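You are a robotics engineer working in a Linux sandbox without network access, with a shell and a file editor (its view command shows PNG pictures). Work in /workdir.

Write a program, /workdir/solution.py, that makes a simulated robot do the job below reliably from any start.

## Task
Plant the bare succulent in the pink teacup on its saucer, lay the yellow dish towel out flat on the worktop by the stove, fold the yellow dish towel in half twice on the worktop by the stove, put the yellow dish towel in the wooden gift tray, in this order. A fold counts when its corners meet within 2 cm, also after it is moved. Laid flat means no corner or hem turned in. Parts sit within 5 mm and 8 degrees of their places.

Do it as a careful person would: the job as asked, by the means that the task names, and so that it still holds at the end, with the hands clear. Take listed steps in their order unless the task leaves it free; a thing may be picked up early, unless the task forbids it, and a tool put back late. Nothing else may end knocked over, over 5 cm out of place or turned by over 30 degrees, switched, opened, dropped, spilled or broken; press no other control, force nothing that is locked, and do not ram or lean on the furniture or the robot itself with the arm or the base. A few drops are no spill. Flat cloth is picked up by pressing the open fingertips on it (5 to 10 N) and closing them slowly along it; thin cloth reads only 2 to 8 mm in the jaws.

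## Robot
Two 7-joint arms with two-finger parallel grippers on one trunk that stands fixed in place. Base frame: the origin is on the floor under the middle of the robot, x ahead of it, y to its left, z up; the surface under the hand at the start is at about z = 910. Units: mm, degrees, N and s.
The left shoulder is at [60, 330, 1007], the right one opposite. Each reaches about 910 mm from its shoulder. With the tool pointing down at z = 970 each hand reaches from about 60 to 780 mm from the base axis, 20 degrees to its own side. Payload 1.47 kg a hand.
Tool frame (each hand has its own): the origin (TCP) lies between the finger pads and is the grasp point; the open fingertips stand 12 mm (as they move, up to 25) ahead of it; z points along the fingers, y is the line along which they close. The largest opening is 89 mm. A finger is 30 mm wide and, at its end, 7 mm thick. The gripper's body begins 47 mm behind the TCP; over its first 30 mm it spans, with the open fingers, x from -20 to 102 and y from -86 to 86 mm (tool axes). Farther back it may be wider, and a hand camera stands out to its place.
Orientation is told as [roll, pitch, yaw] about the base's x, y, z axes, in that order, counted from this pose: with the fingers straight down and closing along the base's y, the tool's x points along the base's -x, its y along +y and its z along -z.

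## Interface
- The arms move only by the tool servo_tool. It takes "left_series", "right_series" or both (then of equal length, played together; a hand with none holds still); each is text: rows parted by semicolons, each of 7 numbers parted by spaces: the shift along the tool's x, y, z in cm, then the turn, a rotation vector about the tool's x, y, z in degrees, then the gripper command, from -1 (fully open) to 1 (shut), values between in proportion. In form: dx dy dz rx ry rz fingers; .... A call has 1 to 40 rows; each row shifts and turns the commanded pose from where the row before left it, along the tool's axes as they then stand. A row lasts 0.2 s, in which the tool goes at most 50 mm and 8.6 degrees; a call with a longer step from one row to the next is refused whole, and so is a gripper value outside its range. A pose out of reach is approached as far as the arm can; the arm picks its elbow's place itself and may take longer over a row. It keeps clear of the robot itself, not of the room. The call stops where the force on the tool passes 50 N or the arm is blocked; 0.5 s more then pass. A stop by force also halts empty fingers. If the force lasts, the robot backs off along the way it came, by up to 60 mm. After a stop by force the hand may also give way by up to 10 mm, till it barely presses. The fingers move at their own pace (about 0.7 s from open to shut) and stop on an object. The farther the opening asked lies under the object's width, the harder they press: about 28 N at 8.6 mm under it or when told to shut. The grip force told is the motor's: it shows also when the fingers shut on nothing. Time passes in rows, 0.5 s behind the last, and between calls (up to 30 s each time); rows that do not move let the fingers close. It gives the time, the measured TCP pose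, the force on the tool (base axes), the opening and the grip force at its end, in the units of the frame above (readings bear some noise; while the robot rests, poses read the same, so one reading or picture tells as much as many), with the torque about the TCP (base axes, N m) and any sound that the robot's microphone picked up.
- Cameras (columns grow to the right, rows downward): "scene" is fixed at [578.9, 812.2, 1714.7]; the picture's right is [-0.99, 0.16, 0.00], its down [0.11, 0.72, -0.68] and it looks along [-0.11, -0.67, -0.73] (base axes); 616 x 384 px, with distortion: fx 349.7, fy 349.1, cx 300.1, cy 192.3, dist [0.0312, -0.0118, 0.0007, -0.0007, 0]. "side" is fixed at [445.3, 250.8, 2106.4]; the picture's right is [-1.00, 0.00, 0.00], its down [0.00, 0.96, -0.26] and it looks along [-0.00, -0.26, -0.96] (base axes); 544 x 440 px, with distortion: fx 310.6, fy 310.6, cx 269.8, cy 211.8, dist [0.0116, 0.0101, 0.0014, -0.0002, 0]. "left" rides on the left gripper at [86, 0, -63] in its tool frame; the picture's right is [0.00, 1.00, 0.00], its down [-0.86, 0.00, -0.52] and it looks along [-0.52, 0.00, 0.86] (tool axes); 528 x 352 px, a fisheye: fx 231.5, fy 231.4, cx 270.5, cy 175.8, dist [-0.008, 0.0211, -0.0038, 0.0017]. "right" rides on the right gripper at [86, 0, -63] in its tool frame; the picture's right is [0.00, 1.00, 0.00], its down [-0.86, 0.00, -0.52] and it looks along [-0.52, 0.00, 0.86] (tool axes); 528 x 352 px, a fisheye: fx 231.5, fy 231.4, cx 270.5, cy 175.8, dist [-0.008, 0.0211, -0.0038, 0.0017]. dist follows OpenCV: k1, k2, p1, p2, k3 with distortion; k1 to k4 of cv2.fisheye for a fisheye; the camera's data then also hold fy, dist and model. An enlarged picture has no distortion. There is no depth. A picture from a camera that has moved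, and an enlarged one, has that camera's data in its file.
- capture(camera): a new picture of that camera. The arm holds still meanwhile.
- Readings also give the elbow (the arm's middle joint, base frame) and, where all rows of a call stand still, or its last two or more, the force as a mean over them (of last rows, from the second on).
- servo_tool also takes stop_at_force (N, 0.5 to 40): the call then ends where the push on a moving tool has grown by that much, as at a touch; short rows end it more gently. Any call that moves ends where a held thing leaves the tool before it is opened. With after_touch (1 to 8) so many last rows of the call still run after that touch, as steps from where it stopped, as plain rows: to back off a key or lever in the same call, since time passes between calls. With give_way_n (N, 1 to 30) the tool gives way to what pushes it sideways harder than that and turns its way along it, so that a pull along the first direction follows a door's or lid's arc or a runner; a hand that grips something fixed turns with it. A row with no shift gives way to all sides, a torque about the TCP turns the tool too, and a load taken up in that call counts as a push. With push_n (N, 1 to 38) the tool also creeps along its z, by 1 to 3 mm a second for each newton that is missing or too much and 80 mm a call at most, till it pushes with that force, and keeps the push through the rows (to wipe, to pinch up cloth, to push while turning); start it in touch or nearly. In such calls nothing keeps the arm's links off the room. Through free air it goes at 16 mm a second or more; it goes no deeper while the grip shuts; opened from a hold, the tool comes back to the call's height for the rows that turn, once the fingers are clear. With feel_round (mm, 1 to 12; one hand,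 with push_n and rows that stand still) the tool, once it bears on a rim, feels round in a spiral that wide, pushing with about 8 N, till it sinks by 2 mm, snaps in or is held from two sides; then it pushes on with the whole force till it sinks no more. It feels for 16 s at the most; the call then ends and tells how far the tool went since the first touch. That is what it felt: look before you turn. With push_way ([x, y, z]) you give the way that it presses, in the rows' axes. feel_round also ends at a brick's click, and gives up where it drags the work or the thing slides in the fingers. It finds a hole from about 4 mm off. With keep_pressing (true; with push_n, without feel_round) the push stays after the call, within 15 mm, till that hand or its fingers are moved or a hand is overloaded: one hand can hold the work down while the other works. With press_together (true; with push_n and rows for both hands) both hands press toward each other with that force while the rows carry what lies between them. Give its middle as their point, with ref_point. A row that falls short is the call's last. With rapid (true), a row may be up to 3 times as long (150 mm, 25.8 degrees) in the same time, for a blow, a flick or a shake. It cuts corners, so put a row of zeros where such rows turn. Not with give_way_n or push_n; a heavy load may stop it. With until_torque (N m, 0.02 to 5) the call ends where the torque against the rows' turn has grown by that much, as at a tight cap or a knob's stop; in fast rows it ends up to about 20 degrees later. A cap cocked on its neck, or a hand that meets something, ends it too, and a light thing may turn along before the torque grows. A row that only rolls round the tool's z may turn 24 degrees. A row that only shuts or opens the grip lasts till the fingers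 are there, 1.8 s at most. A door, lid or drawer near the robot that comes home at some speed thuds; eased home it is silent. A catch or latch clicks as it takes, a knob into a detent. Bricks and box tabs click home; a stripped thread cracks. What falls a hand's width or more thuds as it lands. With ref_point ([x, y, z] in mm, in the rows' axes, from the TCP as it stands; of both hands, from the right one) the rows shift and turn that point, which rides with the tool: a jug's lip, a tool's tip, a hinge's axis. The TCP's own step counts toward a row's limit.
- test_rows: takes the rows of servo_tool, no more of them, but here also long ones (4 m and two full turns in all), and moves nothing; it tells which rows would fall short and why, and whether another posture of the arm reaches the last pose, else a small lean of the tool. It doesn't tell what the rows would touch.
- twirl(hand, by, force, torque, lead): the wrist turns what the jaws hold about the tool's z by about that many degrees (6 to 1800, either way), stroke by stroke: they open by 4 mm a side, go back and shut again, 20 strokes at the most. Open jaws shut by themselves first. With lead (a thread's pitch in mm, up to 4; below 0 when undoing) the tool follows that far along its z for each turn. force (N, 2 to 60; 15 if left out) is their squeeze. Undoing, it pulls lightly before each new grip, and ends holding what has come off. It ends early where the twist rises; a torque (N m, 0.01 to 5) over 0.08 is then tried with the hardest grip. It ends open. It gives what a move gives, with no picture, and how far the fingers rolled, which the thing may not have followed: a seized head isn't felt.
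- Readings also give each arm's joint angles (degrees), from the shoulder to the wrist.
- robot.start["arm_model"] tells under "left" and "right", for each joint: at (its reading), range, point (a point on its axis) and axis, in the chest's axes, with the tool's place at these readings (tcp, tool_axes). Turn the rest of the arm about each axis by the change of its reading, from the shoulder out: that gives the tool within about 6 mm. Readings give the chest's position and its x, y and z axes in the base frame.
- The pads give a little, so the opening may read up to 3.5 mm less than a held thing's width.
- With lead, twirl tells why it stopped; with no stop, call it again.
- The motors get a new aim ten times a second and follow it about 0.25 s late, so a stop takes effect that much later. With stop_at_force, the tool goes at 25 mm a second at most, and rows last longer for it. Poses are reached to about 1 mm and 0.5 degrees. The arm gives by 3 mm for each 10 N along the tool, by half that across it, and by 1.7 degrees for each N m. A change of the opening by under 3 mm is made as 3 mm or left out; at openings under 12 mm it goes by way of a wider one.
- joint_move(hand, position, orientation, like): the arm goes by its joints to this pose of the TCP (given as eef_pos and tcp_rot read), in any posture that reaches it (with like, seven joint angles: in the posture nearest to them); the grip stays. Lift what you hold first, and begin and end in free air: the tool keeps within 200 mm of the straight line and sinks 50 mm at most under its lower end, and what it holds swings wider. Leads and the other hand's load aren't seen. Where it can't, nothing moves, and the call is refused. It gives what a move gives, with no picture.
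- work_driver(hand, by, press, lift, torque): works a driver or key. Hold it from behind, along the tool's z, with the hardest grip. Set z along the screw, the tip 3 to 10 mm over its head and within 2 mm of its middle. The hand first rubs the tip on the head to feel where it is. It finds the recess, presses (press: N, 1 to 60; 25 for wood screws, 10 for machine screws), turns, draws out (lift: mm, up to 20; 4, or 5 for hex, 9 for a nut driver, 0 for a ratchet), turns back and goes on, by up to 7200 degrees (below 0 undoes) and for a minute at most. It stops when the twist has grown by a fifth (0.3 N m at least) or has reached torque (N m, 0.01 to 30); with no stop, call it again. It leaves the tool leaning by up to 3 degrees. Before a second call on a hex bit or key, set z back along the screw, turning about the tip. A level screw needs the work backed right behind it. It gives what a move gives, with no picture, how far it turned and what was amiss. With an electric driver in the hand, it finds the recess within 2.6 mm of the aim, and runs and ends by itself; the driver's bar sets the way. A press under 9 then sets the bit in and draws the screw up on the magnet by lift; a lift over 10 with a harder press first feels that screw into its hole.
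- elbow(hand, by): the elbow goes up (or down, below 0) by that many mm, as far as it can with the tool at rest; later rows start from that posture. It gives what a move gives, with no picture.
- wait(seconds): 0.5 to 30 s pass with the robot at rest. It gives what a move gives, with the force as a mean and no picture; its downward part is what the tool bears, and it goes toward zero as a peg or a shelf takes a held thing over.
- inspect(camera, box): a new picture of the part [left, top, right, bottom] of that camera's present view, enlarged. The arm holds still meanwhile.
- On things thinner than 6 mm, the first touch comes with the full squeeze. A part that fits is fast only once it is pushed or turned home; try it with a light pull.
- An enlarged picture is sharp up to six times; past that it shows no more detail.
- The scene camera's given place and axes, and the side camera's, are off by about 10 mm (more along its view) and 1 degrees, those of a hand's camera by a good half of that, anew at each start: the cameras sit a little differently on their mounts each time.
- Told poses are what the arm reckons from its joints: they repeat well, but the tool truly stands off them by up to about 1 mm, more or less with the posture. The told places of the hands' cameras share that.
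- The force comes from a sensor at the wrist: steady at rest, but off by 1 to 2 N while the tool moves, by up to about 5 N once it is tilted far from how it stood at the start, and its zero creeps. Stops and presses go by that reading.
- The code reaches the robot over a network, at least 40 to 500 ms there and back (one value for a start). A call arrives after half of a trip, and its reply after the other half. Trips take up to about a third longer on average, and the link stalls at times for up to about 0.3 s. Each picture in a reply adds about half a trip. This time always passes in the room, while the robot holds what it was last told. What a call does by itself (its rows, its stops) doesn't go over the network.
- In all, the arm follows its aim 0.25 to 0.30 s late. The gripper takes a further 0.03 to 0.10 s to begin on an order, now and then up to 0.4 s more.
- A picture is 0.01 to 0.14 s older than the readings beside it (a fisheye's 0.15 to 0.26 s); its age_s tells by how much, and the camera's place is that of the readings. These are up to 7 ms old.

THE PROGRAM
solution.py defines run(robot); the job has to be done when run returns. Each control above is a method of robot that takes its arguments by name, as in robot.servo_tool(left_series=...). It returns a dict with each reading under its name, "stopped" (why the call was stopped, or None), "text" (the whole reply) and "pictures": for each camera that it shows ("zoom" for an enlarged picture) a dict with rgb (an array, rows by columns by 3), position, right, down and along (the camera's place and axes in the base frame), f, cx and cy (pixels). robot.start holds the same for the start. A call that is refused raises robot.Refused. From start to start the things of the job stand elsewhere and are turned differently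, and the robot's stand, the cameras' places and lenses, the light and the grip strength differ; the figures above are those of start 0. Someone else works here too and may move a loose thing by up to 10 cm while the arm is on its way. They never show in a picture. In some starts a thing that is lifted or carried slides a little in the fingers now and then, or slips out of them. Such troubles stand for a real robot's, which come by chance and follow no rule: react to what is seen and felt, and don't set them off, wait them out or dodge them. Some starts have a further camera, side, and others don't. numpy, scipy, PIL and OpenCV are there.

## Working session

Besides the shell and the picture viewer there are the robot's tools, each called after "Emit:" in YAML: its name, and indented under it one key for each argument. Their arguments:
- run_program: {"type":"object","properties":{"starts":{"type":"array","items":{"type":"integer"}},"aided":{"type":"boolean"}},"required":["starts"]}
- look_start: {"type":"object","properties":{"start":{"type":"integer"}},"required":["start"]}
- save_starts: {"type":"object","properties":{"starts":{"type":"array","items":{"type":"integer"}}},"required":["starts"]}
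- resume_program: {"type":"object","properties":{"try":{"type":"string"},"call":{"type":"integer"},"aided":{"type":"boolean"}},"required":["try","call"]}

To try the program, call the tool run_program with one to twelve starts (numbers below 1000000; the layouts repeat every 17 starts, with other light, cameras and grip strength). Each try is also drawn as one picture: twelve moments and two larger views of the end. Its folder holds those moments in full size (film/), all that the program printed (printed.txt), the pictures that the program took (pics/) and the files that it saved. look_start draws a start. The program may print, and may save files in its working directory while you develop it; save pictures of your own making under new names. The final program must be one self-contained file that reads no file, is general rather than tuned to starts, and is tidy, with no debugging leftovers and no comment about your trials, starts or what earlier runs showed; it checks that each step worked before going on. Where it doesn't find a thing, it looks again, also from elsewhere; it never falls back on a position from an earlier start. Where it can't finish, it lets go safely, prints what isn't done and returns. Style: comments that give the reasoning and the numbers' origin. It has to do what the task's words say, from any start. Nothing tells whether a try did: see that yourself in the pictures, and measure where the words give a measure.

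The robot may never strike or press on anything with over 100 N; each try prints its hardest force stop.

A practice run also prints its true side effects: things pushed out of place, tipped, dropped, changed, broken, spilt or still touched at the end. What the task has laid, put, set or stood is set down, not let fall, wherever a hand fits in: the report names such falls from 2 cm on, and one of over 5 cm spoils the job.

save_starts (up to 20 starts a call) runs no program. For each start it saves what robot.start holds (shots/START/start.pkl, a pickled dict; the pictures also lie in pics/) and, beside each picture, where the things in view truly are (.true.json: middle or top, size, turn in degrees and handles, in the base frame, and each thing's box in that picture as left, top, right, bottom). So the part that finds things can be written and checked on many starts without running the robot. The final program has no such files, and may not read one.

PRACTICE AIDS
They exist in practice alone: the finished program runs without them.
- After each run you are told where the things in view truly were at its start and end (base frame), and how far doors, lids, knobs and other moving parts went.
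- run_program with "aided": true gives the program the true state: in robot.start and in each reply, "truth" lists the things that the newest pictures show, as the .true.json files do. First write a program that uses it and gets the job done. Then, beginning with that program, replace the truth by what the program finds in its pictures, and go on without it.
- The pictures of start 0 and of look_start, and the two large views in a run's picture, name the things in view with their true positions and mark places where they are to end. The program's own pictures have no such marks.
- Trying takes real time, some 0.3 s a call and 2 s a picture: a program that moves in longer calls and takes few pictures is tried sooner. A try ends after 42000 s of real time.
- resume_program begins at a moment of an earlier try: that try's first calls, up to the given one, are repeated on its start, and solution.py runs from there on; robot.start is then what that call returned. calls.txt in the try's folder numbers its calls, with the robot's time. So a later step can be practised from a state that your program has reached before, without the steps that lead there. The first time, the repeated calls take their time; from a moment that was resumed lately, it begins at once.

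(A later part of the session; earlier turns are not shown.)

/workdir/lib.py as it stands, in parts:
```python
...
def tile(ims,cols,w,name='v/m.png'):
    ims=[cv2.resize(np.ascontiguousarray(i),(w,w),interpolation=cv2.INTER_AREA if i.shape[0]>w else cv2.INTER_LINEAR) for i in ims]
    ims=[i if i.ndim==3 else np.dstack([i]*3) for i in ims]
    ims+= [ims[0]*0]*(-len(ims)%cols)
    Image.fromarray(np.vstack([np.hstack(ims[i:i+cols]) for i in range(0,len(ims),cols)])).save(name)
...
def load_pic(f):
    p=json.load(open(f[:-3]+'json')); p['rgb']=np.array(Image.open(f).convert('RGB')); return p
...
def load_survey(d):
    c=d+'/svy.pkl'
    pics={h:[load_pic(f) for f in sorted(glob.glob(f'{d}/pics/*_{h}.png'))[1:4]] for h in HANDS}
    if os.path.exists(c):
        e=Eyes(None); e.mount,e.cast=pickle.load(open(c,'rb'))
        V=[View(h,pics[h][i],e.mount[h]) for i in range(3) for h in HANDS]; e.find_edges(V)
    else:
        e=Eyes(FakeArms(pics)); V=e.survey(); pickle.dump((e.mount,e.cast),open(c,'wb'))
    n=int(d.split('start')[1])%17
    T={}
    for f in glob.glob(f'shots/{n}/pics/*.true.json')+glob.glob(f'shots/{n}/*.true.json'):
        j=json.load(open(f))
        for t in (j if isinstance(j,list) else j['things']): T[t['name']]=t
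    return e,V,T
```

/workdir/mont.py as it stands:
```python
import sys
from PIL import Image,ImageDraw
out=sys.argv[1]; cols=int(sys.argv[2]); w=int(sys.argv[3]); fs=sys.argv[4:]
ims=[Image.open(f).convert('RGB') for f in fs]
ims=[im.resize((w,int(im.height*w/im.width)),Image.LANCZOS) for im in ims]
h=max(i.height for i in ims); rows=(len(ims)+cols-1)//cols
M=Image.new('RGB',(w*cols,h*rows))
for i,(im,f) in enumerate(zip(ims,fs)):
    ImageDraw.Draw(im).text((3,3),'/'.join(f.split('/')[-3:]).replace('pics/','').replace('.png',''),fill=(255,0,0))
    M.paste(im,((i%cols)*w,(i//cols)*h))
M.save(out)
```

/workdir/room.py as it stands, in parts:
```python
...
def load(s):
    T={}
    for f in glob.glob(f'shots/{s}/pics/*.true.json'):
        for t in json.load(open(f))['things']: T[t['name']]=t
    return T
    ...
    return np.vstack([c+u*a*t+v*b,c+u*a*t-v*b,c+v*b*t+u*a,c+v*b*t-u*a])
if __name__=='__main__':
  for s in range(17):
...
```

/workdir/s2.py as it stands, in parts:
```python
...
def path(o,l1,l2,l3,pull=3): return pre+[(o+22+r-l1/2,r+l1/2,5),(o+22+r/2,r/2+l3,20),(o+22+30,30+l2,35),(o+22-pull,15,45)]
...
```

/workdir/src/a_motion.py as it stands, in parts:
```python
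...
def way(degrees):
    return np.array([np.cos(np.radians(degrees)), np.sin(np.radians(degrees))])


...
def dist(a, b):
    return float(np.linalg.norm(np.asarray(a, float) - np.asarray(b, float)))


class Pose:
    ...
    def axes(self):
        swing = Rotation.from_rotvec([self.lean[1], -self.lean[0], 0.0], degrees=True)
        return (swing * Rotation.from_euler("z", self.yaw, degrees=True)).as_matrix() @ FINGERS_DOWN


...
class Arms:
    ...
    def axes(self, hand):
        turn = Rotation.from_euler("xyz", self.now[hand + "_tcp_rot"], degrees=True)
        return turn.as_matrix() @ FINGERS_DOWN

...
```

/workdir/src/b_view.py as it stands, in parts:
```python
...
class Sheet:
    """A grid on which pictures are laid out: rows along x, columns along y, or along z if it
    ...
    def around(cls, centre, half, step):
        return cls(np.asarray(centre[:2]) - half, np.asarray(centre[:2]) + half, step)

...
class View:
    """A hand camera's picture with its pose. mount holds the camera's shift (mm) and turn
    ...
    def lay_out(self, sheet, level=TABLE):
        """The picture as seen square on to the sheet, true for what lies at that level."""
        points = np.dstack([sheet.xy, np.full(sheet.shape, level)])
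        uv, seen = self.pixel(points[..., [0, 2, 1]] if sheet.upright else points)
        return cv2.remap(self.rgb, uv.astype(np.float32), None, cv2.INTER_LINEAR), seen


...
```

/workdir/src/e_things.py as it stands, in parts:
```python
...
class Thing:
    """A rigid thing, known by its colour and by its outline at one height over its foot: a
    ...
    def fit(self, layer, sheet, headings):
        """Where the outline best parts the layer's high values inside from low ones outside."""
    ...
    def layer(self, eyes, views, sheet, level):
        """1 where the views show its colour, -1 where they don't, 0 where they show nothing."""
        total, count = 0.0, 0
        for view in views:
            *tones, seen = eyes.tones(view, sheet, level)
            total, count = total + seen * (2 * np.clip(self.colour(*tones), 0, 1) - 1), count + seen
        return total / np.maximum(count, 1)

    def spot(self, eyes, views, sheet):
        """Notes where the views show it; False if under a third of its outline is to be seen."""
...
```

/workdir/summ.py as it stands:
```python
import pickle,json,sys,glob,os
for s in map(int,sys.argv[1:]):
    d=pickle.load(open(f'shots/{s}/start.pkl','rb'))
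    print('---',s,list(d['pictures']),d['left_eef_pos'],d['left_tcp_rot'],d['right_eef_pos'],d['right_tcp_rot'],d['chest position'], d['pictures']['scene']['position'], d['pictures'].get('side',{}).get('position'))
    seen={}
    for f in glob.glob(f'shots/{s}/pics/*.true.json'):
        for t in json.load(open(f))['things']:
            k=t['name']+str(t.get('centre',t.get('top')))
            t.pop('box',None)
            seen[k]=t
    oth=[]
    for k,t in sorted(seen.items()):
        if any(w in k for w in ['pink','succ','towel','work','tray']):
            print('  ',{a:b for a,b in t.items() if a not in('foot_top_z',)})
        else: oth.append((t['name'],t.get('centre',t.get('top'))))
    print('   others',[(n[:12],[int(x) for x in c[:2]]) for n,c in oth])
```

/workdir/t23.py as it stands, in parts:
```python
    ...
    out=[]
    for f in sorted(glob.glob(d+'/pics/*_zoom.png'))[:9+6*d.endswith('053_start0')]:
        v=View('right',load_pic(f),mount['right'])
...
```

View /workdir/runs/066_start77/film.png

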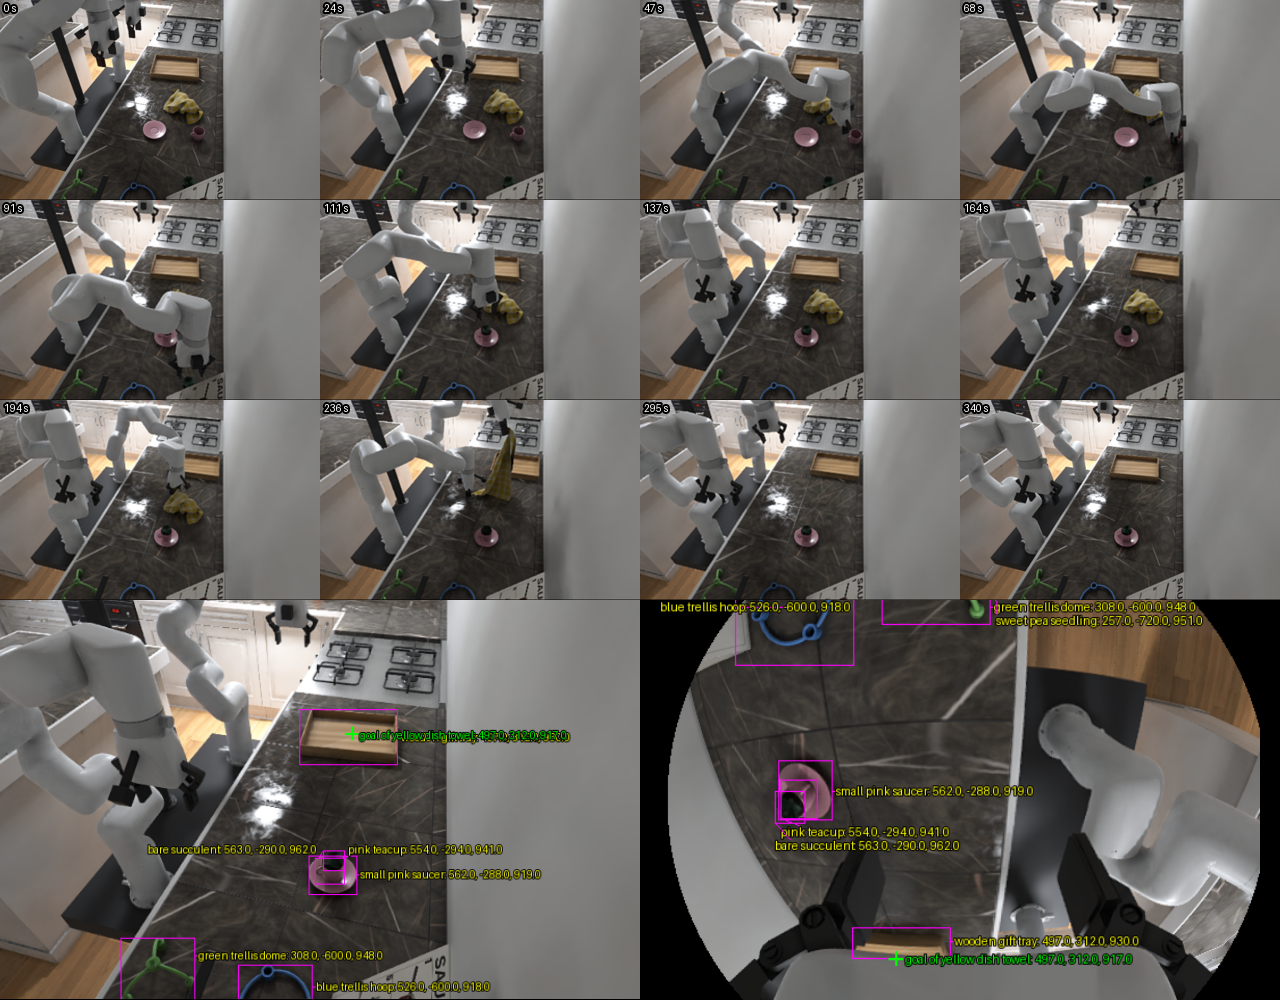

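View /workdir/runs/066_start90/film.png

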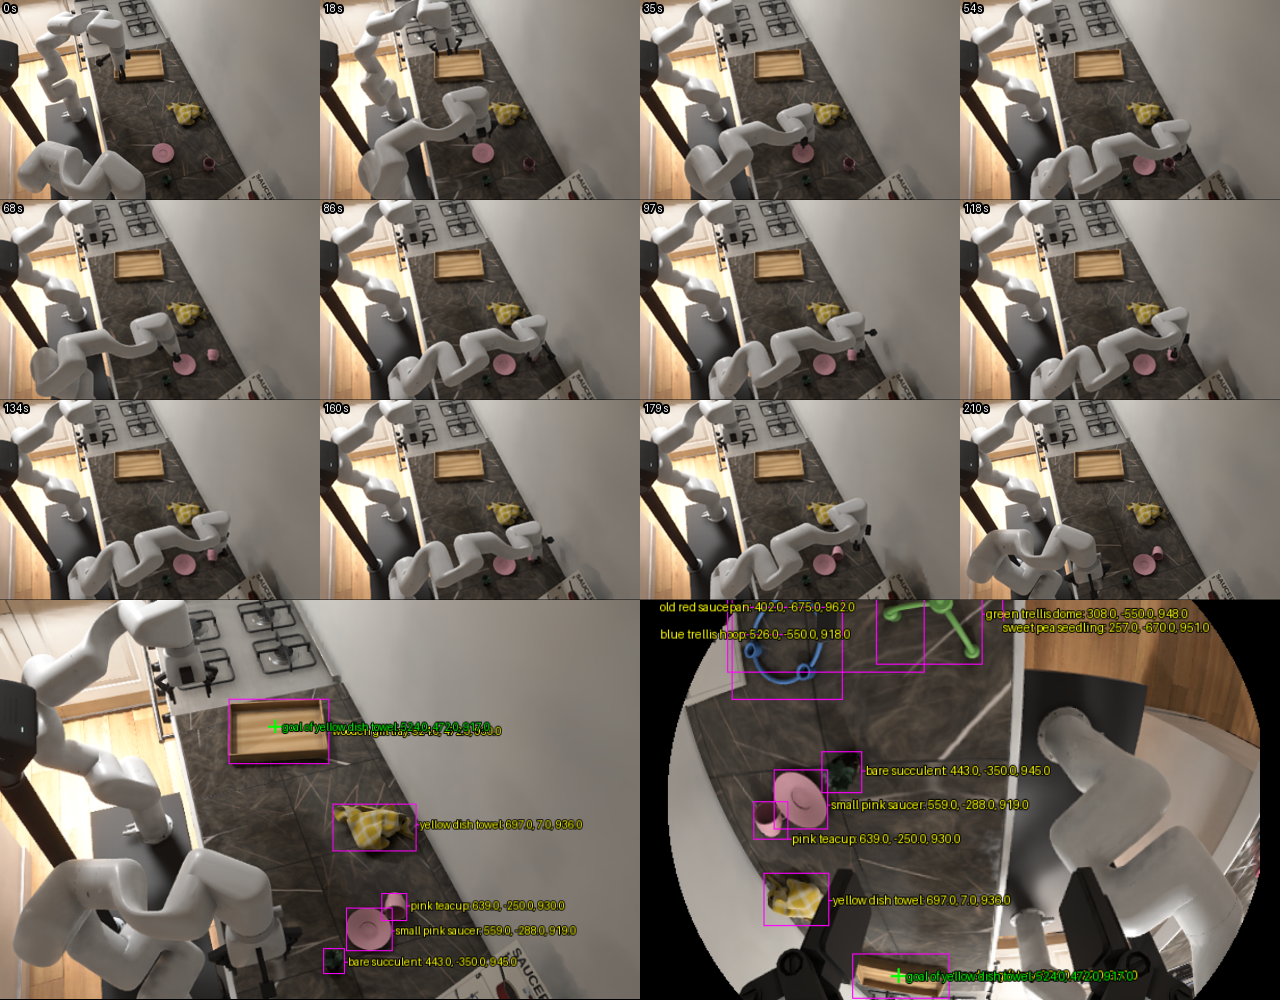

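```bash
cd /workdir && cat src/h_plant.py src/e_things.py
```

```text
WELL = 5.0       # the height of the saucer's well, on which the cup stands
BEDDED = 17.0    # the height of the succulent's foot when it sits in the cup on the saucer
CLEAR_Y = -290   # from here on to the right the saucer is out of the towel's way


class Planter:
    """The right hand's work: the cup on its saucer, and the succulent in the cup.

    A grip is a pair of angles: the yaw counted from the way the arm points, which keeps the
    wrist alike from place to place, and the lean toward that yaw.
    """

    hand = "right"

    def __init__(self, arms, eyes, views):
        self.arms, self.eyes = arms, eyes
        self.saucer = Thing("saucer", lit_pink, 18, 56.5)
        self.cup = Thing("teacup", pink, 52, 27)
        self.plant = Thing("succulent", leaf, 52, 21)
        others = clutter(eyes, views)
        for thing in (self.saucer, self.cup, self.plant):
            find(eyes, thing, views)
            others &= thing.outside(eyes.worktop.xy - thing.xy, 0) > 22
        self.room = gap_to(others, eyes.worktop.step)
        self.goal, self.cup_grip, self.tried = self.saucer.xy, (180, 0), []

    def pose(self, xy, height, grip, width):
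        """Leaning fingers stand back a little, so that their pads still meet the thing's middle."""
        yaw = heading(xy - SHOULDER[self.hand]) + grip[0]
        return Pose(at(xy - grip[1] / 6 * way(yaw), TABLE + height), yaw, grip[1] * way(yaw), width)

    def clearance(self, xy, moved):
        """The free radius round these places; the thing that is to be moved does not count."""
        free = self.eyes.worktop.read(self.room, xy)
        for thing, radius in ((self.cup, 45), (self.plant, 26)):  # with handle and leaf tips
            if thing is not moved and thing.foot == TABLE:
                free = np.minimum(free, np.linalg.norm(xy - thing.xy, axis=-1) - radius)
        return free

    def choose_grip(self, thing, goal, height, width, awkward=lambda yaw: 0.0):
        """The grip that keeps the hand clearest of the wall and of other things, both at the
        thing and at its goal, and within reach over both. A retry prefers a new one."""
        finger, link = width / 2 + 10, width / 2 + 42
        hull = np.array([(x, side * y, z) for x, y, z in (
            (-15, finger, 20), (15, finger, 20), (-20, link, -47), (20, link, -47), (60, 30, -47),
            (102, 25, -47), (-40, 40, -150), (40, 40, -150)) for side in (1, -1)])

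        def cost(grip):
            poses = [self.pose(xy, height, grip, width) for xy in (thing.xy, goal)]
            points = np.array([pose.p + hull @ pose.axes.T for pose in poses])
            # Behind the fingers the hand has to pass over the cup, which is 52 mm high.
            hard = (np.maximum(points[..., 0] - (self.eyes.wall - 15), 0).max()
                    + np.maximum(TABLE + 58 - points[:, 4:, 2], 0).max()
                    + max(max(stretch(self.hand, pose.shifted(80 * UP)) for pose in poses) - 635, 0))
            soft = np.maximum(25 - self.clearance(points[..., :2], thing), 0).sum() + awkward(poses[0].yaw)
            stale = sum(dist(xy, thing.xy) < 15 and abs(turn - grip[0]) < 30 for xy, turn in self.tried)
            return 100 * hard + soft + 50 * stale + 0.7 * abs(grip[1]) + 0.05 * abs(grip[0] - 180)

        best = min(((turn, lean) for turn in range(9, 352, 9) for lean in range(-45, 26, 5)), key=cost)
        self.tried.append((thing.xy, best[0]))
        return best

    def glance(self, thing):
        """Checks from right over the thing that nobody has moved it while the hand came; True if
        it has been, and its place is then noted anew. So slanting a view is good to 12 mm only."""
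        before = thing.xy
        view = self.eyes.snap(self.hand, lowest=0.5)  # the thing shows between the fingers
        if not thing.spot(self.eyes, [view], Sheet.around(before, 170, 1.0)):
            raise Again(f"the {thing.name} is not where it was")
        if dist(thing.xy, before) < 16:
            thing.xy = before
        return thing.xy is not before

    def holding(self):
        """The jaws are never asked to shut on these things, so they push only on one of them."""
        return self.arms.now[self.hand + "_grip_force"] > 5 and self.arms.aim[self.hand].width > 0

    def move(self, *poses, **options):
        held = self.holding()
        arrived = self.arms.move({self.hand: list(poses)}, **options)
        if held and not self.holding():
            raise Again("what the hand carried slipped out")
        if not arrived:
            raise Again(self.arms.now["stopped"] or "a pose was out of reach")

    def let_go(self):
        """Sets down what the hand holds, and withdraws."""
        if self.holding():
            self.arms.touch(self.hand, self.arms.place(self.hand)[2] - TABLE - 30, 2.0)
        self.withdraw()

    def withdraw(self):
        """Opens just clear of what stands between the fingers, and rises."""
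        arms, hand = self.arms, self.hand
        pose = arms.aim[hand].but(width=max(arms.opening(hand) + 16 * self.holding(), arms.aim[hand].width))
        arms.move({hand: [pose] * 3 + [raised(hand, pose.but(p=at(pose.p, CRUISE)))]}, speed=120)

    def look_at(self, thing, height=240):
        """Finds the thing anew from straight above; gives the close view of it."""
        for _ in range(3):
            guess, target = thing.xy, at(thing.xy, TABLE + 40)
            self.arms.travel({self.hand: vantage(self.hand, target, 180, height)})
            view = self.eyes.close_up(self.hand, target, 110)
            if not thing.spot(self.eyes, [view], Sheet.around(guess, 130, 1.0)):
                self.arms.travel({self.hand: vantage(self.hand, target, 180, 400)})
                find(self.eyes, thing, [self.eyes.snap(self.hand)])
            elif dist(thing.xy, guess) < 25:
                return view
        raise Again(f"the {thing.name} could not be seen clearly")

    def saucer_clear(self):
        """Chooses the saucer's place out of the towel's way, to the right and if it can toward
        the wall, and tells whether it stands there."""
        saucer = self.saucer
        self.look_at(saucer)
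        places = np.vstack([saucer.xy, Sheet((380, -450), (680, -150), 10).xy.reshape(-1, 2)])
        far = np.linalg.norm(places - saucer.xy, axis=1)
        paths = saucer.xy + np.linspace(0, 1, 30)[:, None, None] * (places - saucer.xy)
        room = self.clearance(paths, saucer).min(0)
        cost = 3 * np.maximum(places[:, 1] - CLEAR_Y, 0) + 0.5 * np.maximum(560 - places[:, 0], 0) + 0.2 * far
        # A slide has to be worth it, and to pass the other things by more than the saucer's radius.
        self.goal = places[np.argmin(cost + 35 * (far > 0) + 1e4 * (room < min(70, room[0] - 2)))]
        return dist(self.goal, saucer.xy) == 0

    def slide_saucer(self):
        """Slides the empty saucer by a fingertip in its well."""
        arms, hand, saucer = self.arms, self.hand, self.saucer
        grip = self.choose_grip(saucer, self.goal, 30, 0)
        arms.travel({hand: self.pose(saucer.xy, 110, grip, 0)})
        if self.glance(saucer):
            raise Again("the saucer has been moved")
        self.move(self.pose(saucer.xy, 45, grip, 0))
        arms.touch(hand, 25)
        arms.move({hand: self.pose(self.goal, arms.aim[hand].p[2] - TABLE, grip, 0)}, speed=80, push_n=4)
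        arms.move({hand: arms.aim[hand].shifted(80 * UP)})
        saucer.xy = self.goal

    def bearing(self, view, xy, colour, height, radii):
        """The heading in which this colour shows most, at these distances from a place."""
        sheet, headings = Sheet.around(xy, 70, 1.0), np.arange(0, 360, 2.0)
        layer = np.clip(colour(*self.eyes.tones(view, sheet, TABLE + height)[:3]), 0, 1)
        spokes = sheet.read(layer, xy + np.arange(*radii)[:, None, None] * way(headings).T)
        return headings[ndimage.gaussian_filter1d(spokes.mean(0), 6, mode="wrap").argmax()]

    def reach(self, thing, grip, height, width):
        """Brings the open jaws down round the thing, with a stop at the first touch."""
        pose = lambda xy, over: self.pose(xy, thing.foot - TABLE + height + over, grip, width)
        self.arms.travel({self.hand: pose(thing.xy, 65)})
        if thing.foot == TABLE and self.glance(thing):
            raise Again(f"the {thing.name} has been moved")
        self.move(pose(thing.xy, 50))
        self.arms.move({self.hand: pose(thing.xy, 0)}, stop_at_force=2.5)
        # A finger would meet the thing's top 20 mm or more too high. A later touch is the leaning
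        # hand on a neighbour, and the grip holds as well from there.
        if dist(self.arms.place(self.hand), pose(thing.xy, 0).p) > 10:
            raise Again(f"the open jaws did not get down round the {thing.name}")

    def bring(self, thing, grip, clear, seat, play):
        """Carries the held thing over the saucer, its foot at the height clear, and lowers it.
        If it lands more than play above its seat it is on an edge, and is tried a little aside."""
        arms, hand, saucer = self.arms, self.hand, self.saucer
        held = arms.aim[hand]
        above = held.p[2] - thing.foot
        level = lambda xy, foot: self.pose(xy, above + foot, grip, held.width)
        # It is lifted no higher than it takes to see the saucer, or to pass over what is on the way.
        high = max(clear, 45) if self.clearance(np.linspace(thing.xy, saucer.xy), thing).min() > 48 else 78
        self.move(level(thing.xy, high), level(saucer.xy, high), speed=130)
        if self.glance(saucer):
            self.move(level(saucer.xy, high), speed=130)
            saucer.spot(self.eyes, [self.eyes.snap(hand, lowest=0.5)], Sheet.around(saucer.xy, 100, 1.0))
        xy = saucer.xy
        landings = []
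        for offset in [np.zeros(2)] + [(2 + play) * way(degrees) for degrees in (0, 180, 60, 240, 120, 300)] + [None]:
            last, xy = xy, min(landings, key=lambda landing: landing[0])[1] if offset is None else saucer.xy + offset
            self.move(level(last, clear), level(xy, clear), speed=100)
            arms.touch(hand, clear, 2.0, 20)
            foot = arms.place(hand)[2] - TABLE - above
            landings.append((round(foot / play), xy))
            if foot < seat + play:
                break
        self.withdraw()

    def cup_seated(self):
        """Whether the cup's dark mouth, 24 mm in radius, shows over the saucer's middle."""
        view, cup = self.look_at(self.saucer), self.cup
        sheet = Sheet.around(self.saucer.xy, 60, 0.5)
        light = self.eyes.tones(view, sheet, TABLE + WELL + cup.height)[0]
        contrast, xy, _ = Thing("mouth", None, cup.height, 24).fit(np.median(light) - light, sheet, [0])
        cup.foot = TABLE
        if contrast > 0.12 and dist(xy, self.saucer.xy) < 25:
            cup.xy, cup.foot = xy, TABLE + WELL
        return dist(cup.xy, self.saucer.xy) < 3 and cup.foot > TABLE

    def put_cup(self):
        arms, hand, cup = self.arms, self.hand, self.cup
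        if cup.foot == TABLE:
            view = self.look_at(cup)
            handle = self.bearing(view, cup.xy, pink, 36, (36, 44))
            # The fingers pass the handle if they close at least 55 degrees from it.
            self.cup_grip = self.choose_grip(cup, self.saucer.xy, 38, 80,
                                             lambda yaw: 10 * max(abs(wrap(2 * (yaw - handle))) - 70, 0))
        self.reach(cup, self.cup_grip, 38, 80)
        arms.move({hand: arms.aim[hand].but(width=45)}, least_rows=4)
        if not (self.holding() and arms.opening(hand) < 58):
            raise Again("the teacup is not in the jaws")
        self.bring(cup, self.cup_grip, 22, WELL, 1.5)

    def planted(self, within=3.7):
        """Whether the rosette shows over the saucer's middle; the view is good to about 1 mm."""
        view, plant = self.look_at(self.saucer), self.plant
        last, plant.foot = plant.xy, TABLE + BEDDED
        if not (plant.spot(self.eyes, [view], Sheet.around(self.saucer.xy, 60, 1.0))
                and dist(plant.xy, self.saucer.xy) < 20):
            plant.xy, plant.foot = last, TABLE
        return dist(plant.xy, self.saucer.xy) < within and plant.foot > TABLE

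    def grip_lightly(self):
        """Closing in the smallest steps, the jaws stop at their lightest grip; gives its width."""
        for width in range(52, 30, -3):
            self.arms.move({self.hand: self.arms.aim[self.hand].but(width=width)}, least_rows=2)
            if self.holding():
                return width
        raise Again("the succulent is not in the jaws")

    def stands(self):
        """Whether the succulent stands upright: its rosette then shows 2300 mm2, and half of that
        from the side. If it lies, the rosette's place and the root ball's heading are noted."""
        plant, view = self.plant, self.look_at(self.plant)
        sheet = Sheet.around(plant.xy, 70, 1.0)
        rosette = largest(closed(plant.layer(self.eyes, [view], sheet, TABLE + 22) > 0, 3, sheet.step))
        if rosette.sum() > 1700:
            return True
        plant.xy = sheet.xy[rosette].mean(0)
        plant.heading = self.bearing(view, plant.xy, soil, 20, (24, 46))
        return False

    def stand_up(self):
        """A fallen succulent lies 78 degrees from upright, so the hand takes it leaning 45 one way
        and sets it down leaning 33 the other. That needs room, and a root ball that points away
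        from the arm; if it does not lie so, it is first laid so."""
        hand, plant, shoulder = self.hand, self.plant, SHOULDER[self.hand]
        free = lambda xy: np.minimum(self.clearance(xy, plant), self.saucer.outside(xy - self.saucer.xy, 0))
        rays = way(np.arange(-30, 56, 5)).T
        place = shoulder + 450 * rays[free(shoulder + np.arange(350, 571, 20)[:, None, None] * rays).min(0).argmax()]
        turn = wrap(plant.heading - heading(plant.xy - shoulder))
        if dist(plant.xy, place) < 45 and abs(turn) < 35:
            grip, last, heights = (180 + turn, -45), (180, 33), (55, 80, 75)
        else:
            grip = self.choose_grip(plant, place, 31, 66, lambda yaw: 2 * abs(wrap(2 * (yaw - plant.heading))))
            high = 50 if free(np.linspace(plant.xy, place)).min() > 55 else 100
            last, heights = (np.clip((grip[0] - turn) % 360, 12, 348), grip[1]), (high, high, 42)
        # It may have rolled against something tall, so the hand feels its way down from high up.
        self.arms.travel({hand: raised(hand, self.pose(plant.xy, 240, grip, 66))})
        self.move(*[self.pose(plant.xy, height, grip, 66) for height in (100, 31)], stop_at_force=2.5)
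        width = self.grip_lightly()
        self.move(self.pose(plant.xy, heights[0], grip, width),
                  *[self.pose(place, height, last, width) for height in heights[1:]], speed=130)
        plant.xy = place
        self.let_go()

    def put_plant(self):
        if self.plant.foot == TABLE:
            persist(self.stand_up, self.let_go, self.stands, tries=10)
        grip = self.choose_grip(self.plant, self.saucer.xy, 70, 66)
        self.reach(self.plant, grip, 70, 66)
        self.grip_lightly()
        self.bring(self.plant, grip, 66, BEDDED, 5.0)

    def make_room(self):
        persist(self.slide_saucer, self.let_go, self.saucer_clear)

    def run(self):
        persist(self.put_cup, self.let_go, self.cup_seated, tries=8)
        persist(self.put_plant, self.let_go, self.planted, tries=8)


def pink(light, red, yellow):
    """The glaze measures 0.2 in red and -0.18 in yellow; nothing else here has both."""
    return np.minimum(red, -yellow) / 0.16


def lit_pink(light, red, yellow):
    """The saucer catches more light: from a green of 185 on its red is overexposed, and the loss
    is made up. Glare then passes too, but is far smaller than the saucer."""
    return pink(light, red + np.maximum(light - np.log(185), 0), yellow)


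def leaf(light, red, yellow):
    """The rosette measures about -0.3 in red. Grey things reach -0.13, and the garden things
    nearby are far bluer or yellower."""
    return np.minimum((-red - 0.12) / 0.12, (0.45 - np.abs(yellow)) / 0.1)


def soil(light, red, yellow):
    """The root ball measures 0.5 darker than the worktop and 0.13 in red; shade is not red."""
    return np.minimum(np.minimum((np.median(light) - light) / 0.35, red / 0.1), (yellow + 0.05) / 0.08)


def wood(light, red, yellow):
    """The tray measures 0.07 and more in red and 0.13 and more in yellow, but is not as purely
    yellow as the towel."""
    return np.minimum(np.minimum(red / 0.07, yellow / 0.14), (0.4 + 2 * red - yellow) / 0.15)


class Thing:
    """A rigid thing, known by its colour and by its outline at one height over its foot: a
    circle (half is its radius) or a rectangle (half its length and width)."""

    def __init__(self, name, colour, height, half):
        self.name, self.colour, self.height, self.half = name, colour, height, np.atleast_1d(half)
        self.xy, self.heading, self.foot = None, 0.0, TABLE

    def outside(self, offsets, degrees):
        """How far these offsets from its middle lie outside the outline."""
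        if len(self.half) == 1:
            return np.linalg.norm(offsets, axis=-1) - self.half[0]
        return (np.abs(offsets @ np.c_[way(degrees), way(degrees + 90)]) - self.half).max(-1)

    def fit(self, layer, sheet, headings):
        """Where the outline best parts the layer's high values inside from low ones outside."""
        band = 4 * sheet.step
        cells = int((np.linalg.norm(self.half) + 2 * band) / sheet.step)
        offsets = Sheet.around((0, 0), cells * sheet.step, sheet.step).xy
        found = []
        for degrees in headings:
            edge = self.outside(offsets, degrees) / band
            kernel = -edge * np.exp(-edge ** 2 * 2)
            kernel /= 2 * np.where(edge < 0, kernel[edge < 0].sum(), -kernel[edge > 0].sum())
            score = cv2.filter2D(layer.astype(np.float32), -1, kernel, borderType=cv2.BORDER_CONSTANT)
            cell = np.unravel_index(score.argmax(), score.shape)
            found.append((score[cell], sheet.point(cell), degrees))
        return max(found, key=lambda match: match[0])

    def layer(self, eyes, views, sheet, level):
        """1 where the views show its colour, -1 where they don't, 0 where they show nothing."""
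        total, count = 0.0, 0
        for view in views:
            *tones, seen = eyes.tones(view, sheet, level)
            total, count = total + seen * (2 * np.clip(self.colour(*tones), 0, 1) - 1), count + seen
        return total / np.maximum(count, 1)

    def spot(self, eyes, views, sheet):
        """Notes where the views show it; False if under a third of its outline is to be seen."""
        layer = self.layer(eyes, views, sheet, self.foot + self.height)
        score, xy, degrees = self.fit(layer, sheet, [0] if len(self.half) == 1 else range(-90, 90, 4))
        if len(self.half) == 2:
            score, xy, degrees = self.fit(layer, sheet, degrees + np.arange(-3, 3.1, 0.5))
        if score > 0.35:
            self.xy, self.heading = xy, degrees
        return score > 0.35


def sweep(eyes):
    """Views of the whole worktop from other places than the survey's, one by one."""
    for hand, y in (("right", -300), ("right", -620), ("left", 0), ("left", 300), ("left", 560)):
        for x, yaw in ((640, 180), (380, INWARD[hand])):
            eyes.arms.travel({hand: vantage(hand, at((x, y), TABLE), yaw, 420),
                              OTHER[hand]: parked(OTHER[hand])})
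            yield eyes.snap(hand)


def find(eyes, thing, views=()):
    """Finds the thing in these views, or else looks for it all over the worktop."""
    if views and thing.spot(eyes, views, eyes.worktop):
        return
    if not any(thing.spot(eyes, [view], eyes.worktop) for view in sweep(eyes)):
        raise Failed(f"the {thing.name} was not found")


def clutter(eyes, views):
    """The worktop's cells that no view shows as bare: its tones stay within about 0.1."""
    bare = np.zeros(eyes.worktop.shape, bool)
    for view in views:
        light, red, yellow, seen = eyes.tones(view, eyes.worktop, TABLE + 10)
        odd = np.maximum(np.hypot(red, yellow) / 0.16, (light - np.median(light[seen])) / 0.7)
        bare |= seen & (cv2.GaussianBlur(np.minimum(odd, 2), (0, 0), 1.0) < 1)
    return ndimage.binary_opening(~bare)
```

```bash
cd /workdir && P=runs/066_start77/pics; python3 mont.py v/m.png 3 528 $P/159_right.png $P/163_zoom.png $P/169_zoom.png $P/181_left.png $P/189_left.png $P/190_zoom.png; P=runs/066_start90/pics; python3 mont.py v/f.png 4 400 $P/038_zoom.png $P/041_right.png $P/051_zoom.png $P/054_zoom.png $P/058_zoom.png $P/074_zoom.png $P/117_zoom.png $P/160_zoom.png; python3 - <<'E'
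import json
for n in (159,181):
    import glob
    f=glob.glob(f'/workdir/runs/066_start77/pics/{n}_*.json')[0]; j=json.load(open(f)); print(n,{k:j[k] for k in ('position','along')})
E
grep -h "Trying\|Stopped" runs/0{57,60,62,63,66}_*/printed.txt | sort | uniq -c | sort -rn; ls shots | tr '\n' ' '; python3 summ.py 5 | cut -c1-420
```

```text
159 {'position': [330.1, -539.0, 1108.5], 'along': [-0.0017, 0.9999, 0.0166]}
181 {'position': [328.7, 532.4, 1106.5], 'along': [0.0027, -0.9998, 0.0216]}
      6 Trying again: the succulent has been moved
      6 Trying again: stopped in row 2 (right hand): the force on the tool changed by as much as was asked; the commanded pose now lies on the row's line, as far along as the tool got
      5 Trying again: what the hand carried slipped out
      5 Trying again: the teacup has been moved
      4 Trying again: the towel slipped out
      4 Trying again: the teacup is not in the jaws
      3 Trying again: the open jaws did not get down round the succulent
      2 Trying again: the towel's tip did not come up on the worktop
      2 Trying again: the teacup is not where it was
      2 Trying again: the succulent is not in the jaws
      1 Trying again: two opposite corners were not found
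      1 Trying again: the teacup could not be seen clearly
      1 Trying again: the open jaws did not get down round the teacup
      1 Trying again: the hem does not stick out far enough
      1 Trying again: stopped in row 4 (left hand): the force on the tool passed its limit at 85 N (the readings are from after the stop); the commanded pose is now the measured one
      1 Trying again: stopped in row 3 (left hand): the force on the tool passed its limit at 52 N (the readings are from after the stop); the commanded pose is now the measured one
      1 Trying again: stopped in row 1 (right hand): the force on the tool changed by as much as was asked; the commanded pose now lies on the row's line, as far along as the tool got
      1 Trying again: a layer of the towel slipped out
      1 Trying again: a corner is not where it should be
      1 Trying again: a corner could not be pinched
      1 Stopped: the towel was not found
      1 Stopped: the teacup could not be seen clearly
0 1 10 11 12 13 14 15 16 2 3 4 5 6 7 8 9 --- 5 ['scene', 'right', 'left', 'side'] [371.4, 122.3, 1211.7] [-0.1, 0.0, 0.1] [357.8, -158.1, 1255.2] [0.1, 0.0, 0.1] [-0.1, 0.0, 1006.9] [ 522.7  972.6 1624.7] [ 377.7  290.4 2081.8]
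   {'name': 'bare succulent', 'centre': [443.0, -350.0, 945.0], 'size': [48.0, 48.0, 70.0], 'yaw': 54.0, 'tilt': 0}
   {'name': 'pink teacup', 'centre': [673.0, -338.0, 936.0], 'size': [72.0, 54.0, 52.0], 'yaw': -73.0, 'tilt': 0}
   {'name': 'small pink saucer', 'centre': [478.0, -195.0, 919.0], 'size': [113.0, 113.0, 18.0], 'yaw': -143.0, 'tilt': 0}
   {'name': 'tray', 'top': [524.0, 473.0, 917.0], 'size': [236.0, 306.0], 'yaw': -102.0}
   {'name': 'worktop by the stove', 'top': [510.0, 0.0, 910.0], 'size': [1322.0, 624.0], 'yaw': -90.0}
   {'name': 'yellow dish towel', 'centre': [697.0, 7.0, 936.0], 'corners': [[789.0, -67.0, 911.0], [771.0, 45.0, 916.0], [591.0, 99.0, 918.0], [636.0, -62.0, 927.0]], 'top_z': 990.0, 'own_corners': [[591.0, 99.0, 918.0], [681.0, 80.0, 913.0], [789.0, -67.0, 911.0], [615.0, 38.0, 945.0]], 'lies_open': 0.17}
   others []
```

View /workdir/v/m.png

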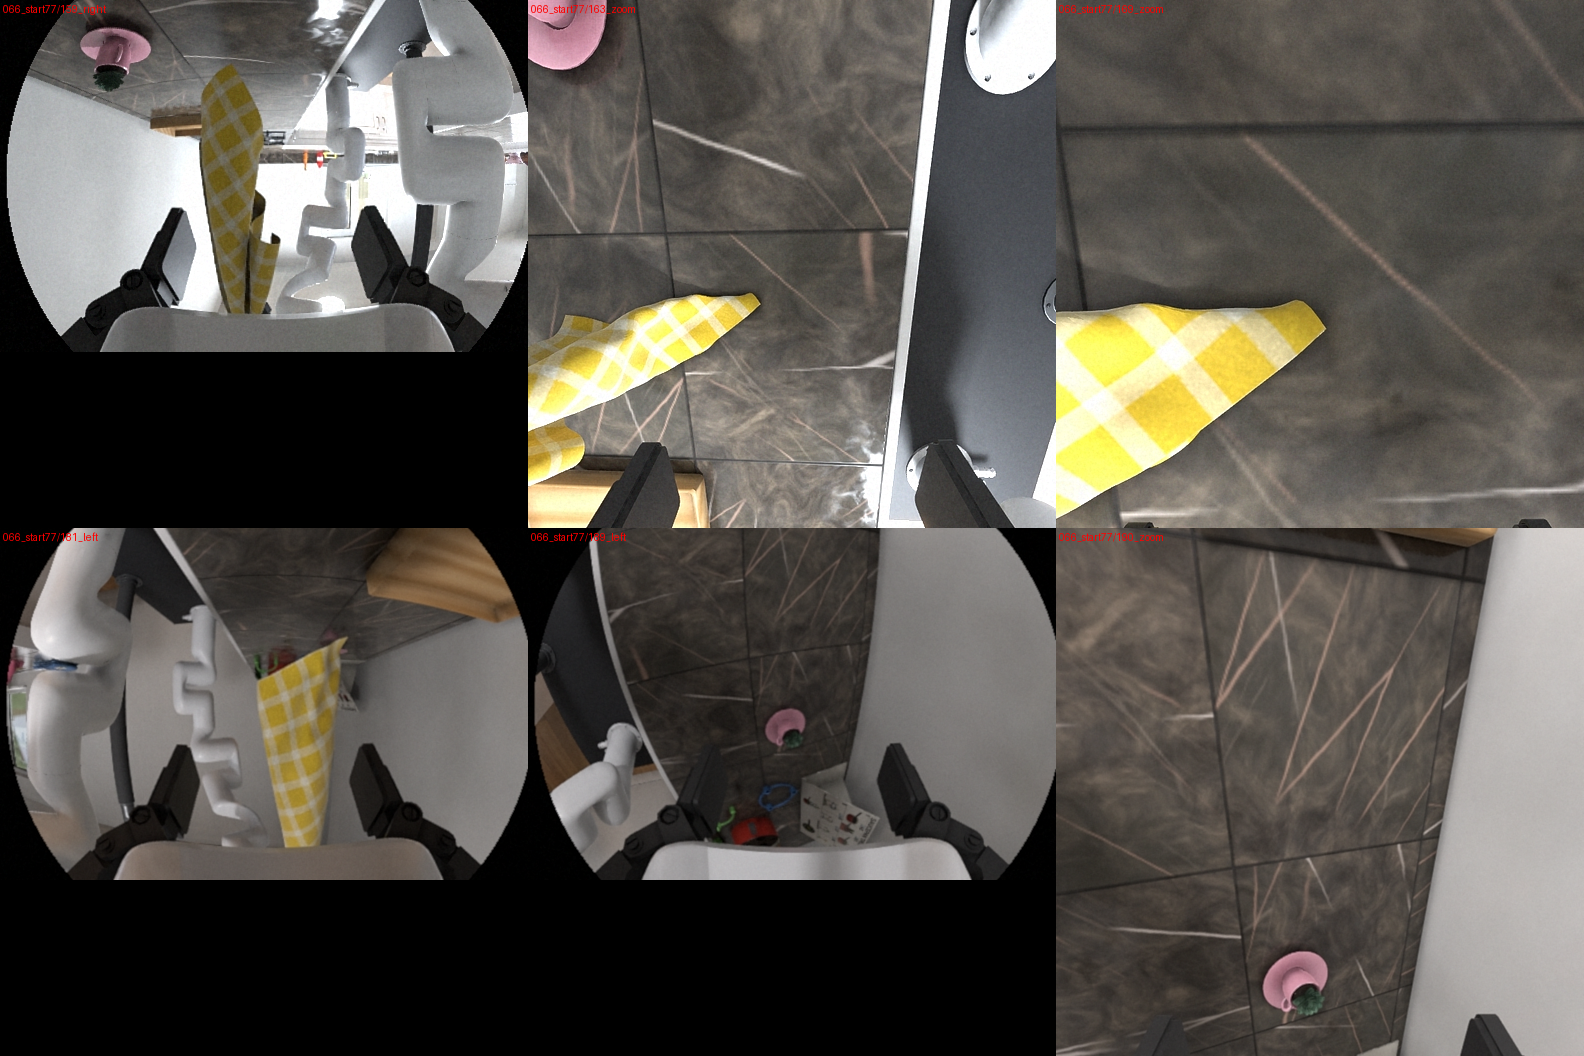

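View /workdir/v/f.png

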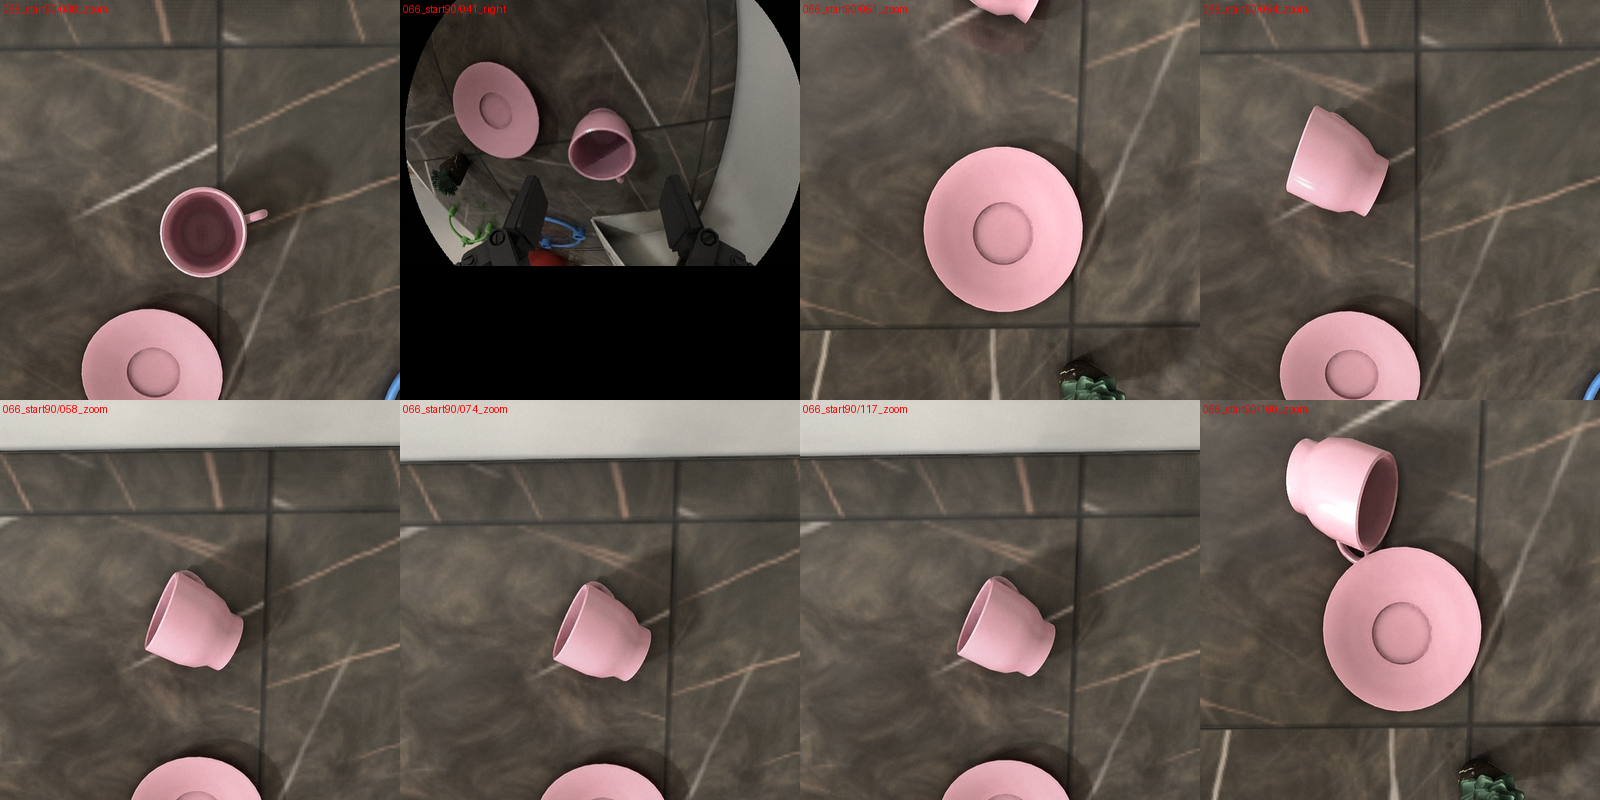

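```bash
cd /workdir && ls bak | tr '\n' ' '; grep -ln "def trail" src/* bak/*.py 2>/dev/null | tr '\n' ' '; cat > t38.py <<'E'
from lib import *
from multiprocessing import Pool
import sys
class Fallen(Thing):
    def outside(self, offsets, degrees):
        along, across = np.moveaxis(offsets @ np.c_[way(degrees), way(degrees + 90)], -1, 0)
        return np.maximum(np.abs(along - 5) - 27, np.abs(across) - np.interp(along, (-22, 5, 20), (27, 25, 18)))
def one(d):
    e,V,T=load_survey(d); e.cast=pickle.load(open(d+'/svy.pkl','rb'))[1]
    out=[]; cup=Thing("teacup", pink, 52, 27); F=Fallen('f',pink,24,(32,27)); S=Thing("saucer", lit_pink, 18, 56.5)
    for f in sorted(glob.glob(d+'/pics/*_zoom.png')):
        n=int(os.path.basename(f)[:3]); p=load_pic(f)
        if not os.path.exists(f'{d}/pics/{n-1:03d}_right.png') or n>165 or abs(p['position'][2]-1190)>5: continue
        v=View('right',p,e.mount['right']); a=v.axes@np.r_[(np.array(v.rgb.shape[1::-1])/2-v.middle)/v.focal,1]; c=v.eye[:2]+a[:2]*(950-v.eye[2])/a[2]
        if S.spot(e,[v],Sheet.around(c,130,1.0)) and dist(S.xy,c)<35 and S.fit(S.layer(e,[v],Sheet.around(c,130,1.),928),Sheet.around(c,130,1.),[0])[0]>.6: continue
        sheet=Sheet.around(c,70,1.0)
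        up,xy,_=cup.fit(cup.layer(e,[v],sheet,962),sheet,[0])
        if up<.35: continue
        ly,q,h=F.fit(cup.layer(e,[v],sheet,934),sheet,range(0,360,5))
        im=np.ascontiguousarray(v.lay_out(Sheet.around(c,70,.5),934)[0]); s2=Sheet.around(c,70,.5)
        im[np.abs(F.outside(s2.xy-q,h))<.3]=(0,255,0)
        cv2.putText(im,f'{d[-2:]}#{n} {up:.2f} {ly:.2f}',(3,20),0,.7,(255,255,0),2); out.append((up-ly,im))
    return out
if __name__=='__main__':
    R=sum(Pool(8).map(one,sorted(glob.glob('runs/066_*'))),[]); R.sort(key=lambda r:r[0]); print(np.array([r[0] for r in R]))
    tile([r[1] for r in R[:24]],6,260)
E
python3 t38.py
```

```text
d_cloth053.py h_plant054.py solution057.py solution060.py solution062.py solution066.py src051 src056 src057 src060 src062 src066 src/f_towel.py bak/solution057.py bak/solution060.py bak/solution062.py bak/solution066.py [-0.08 -0.08 -0.08 -0.07 -0.07 -0.07  0.02  0.09  0.14  0.14  0.19  0.19  0.2   0.2   0.22  0.23  0.25  0.28  0.28  0.29  0.32  0.33  0.34  0.35]
```

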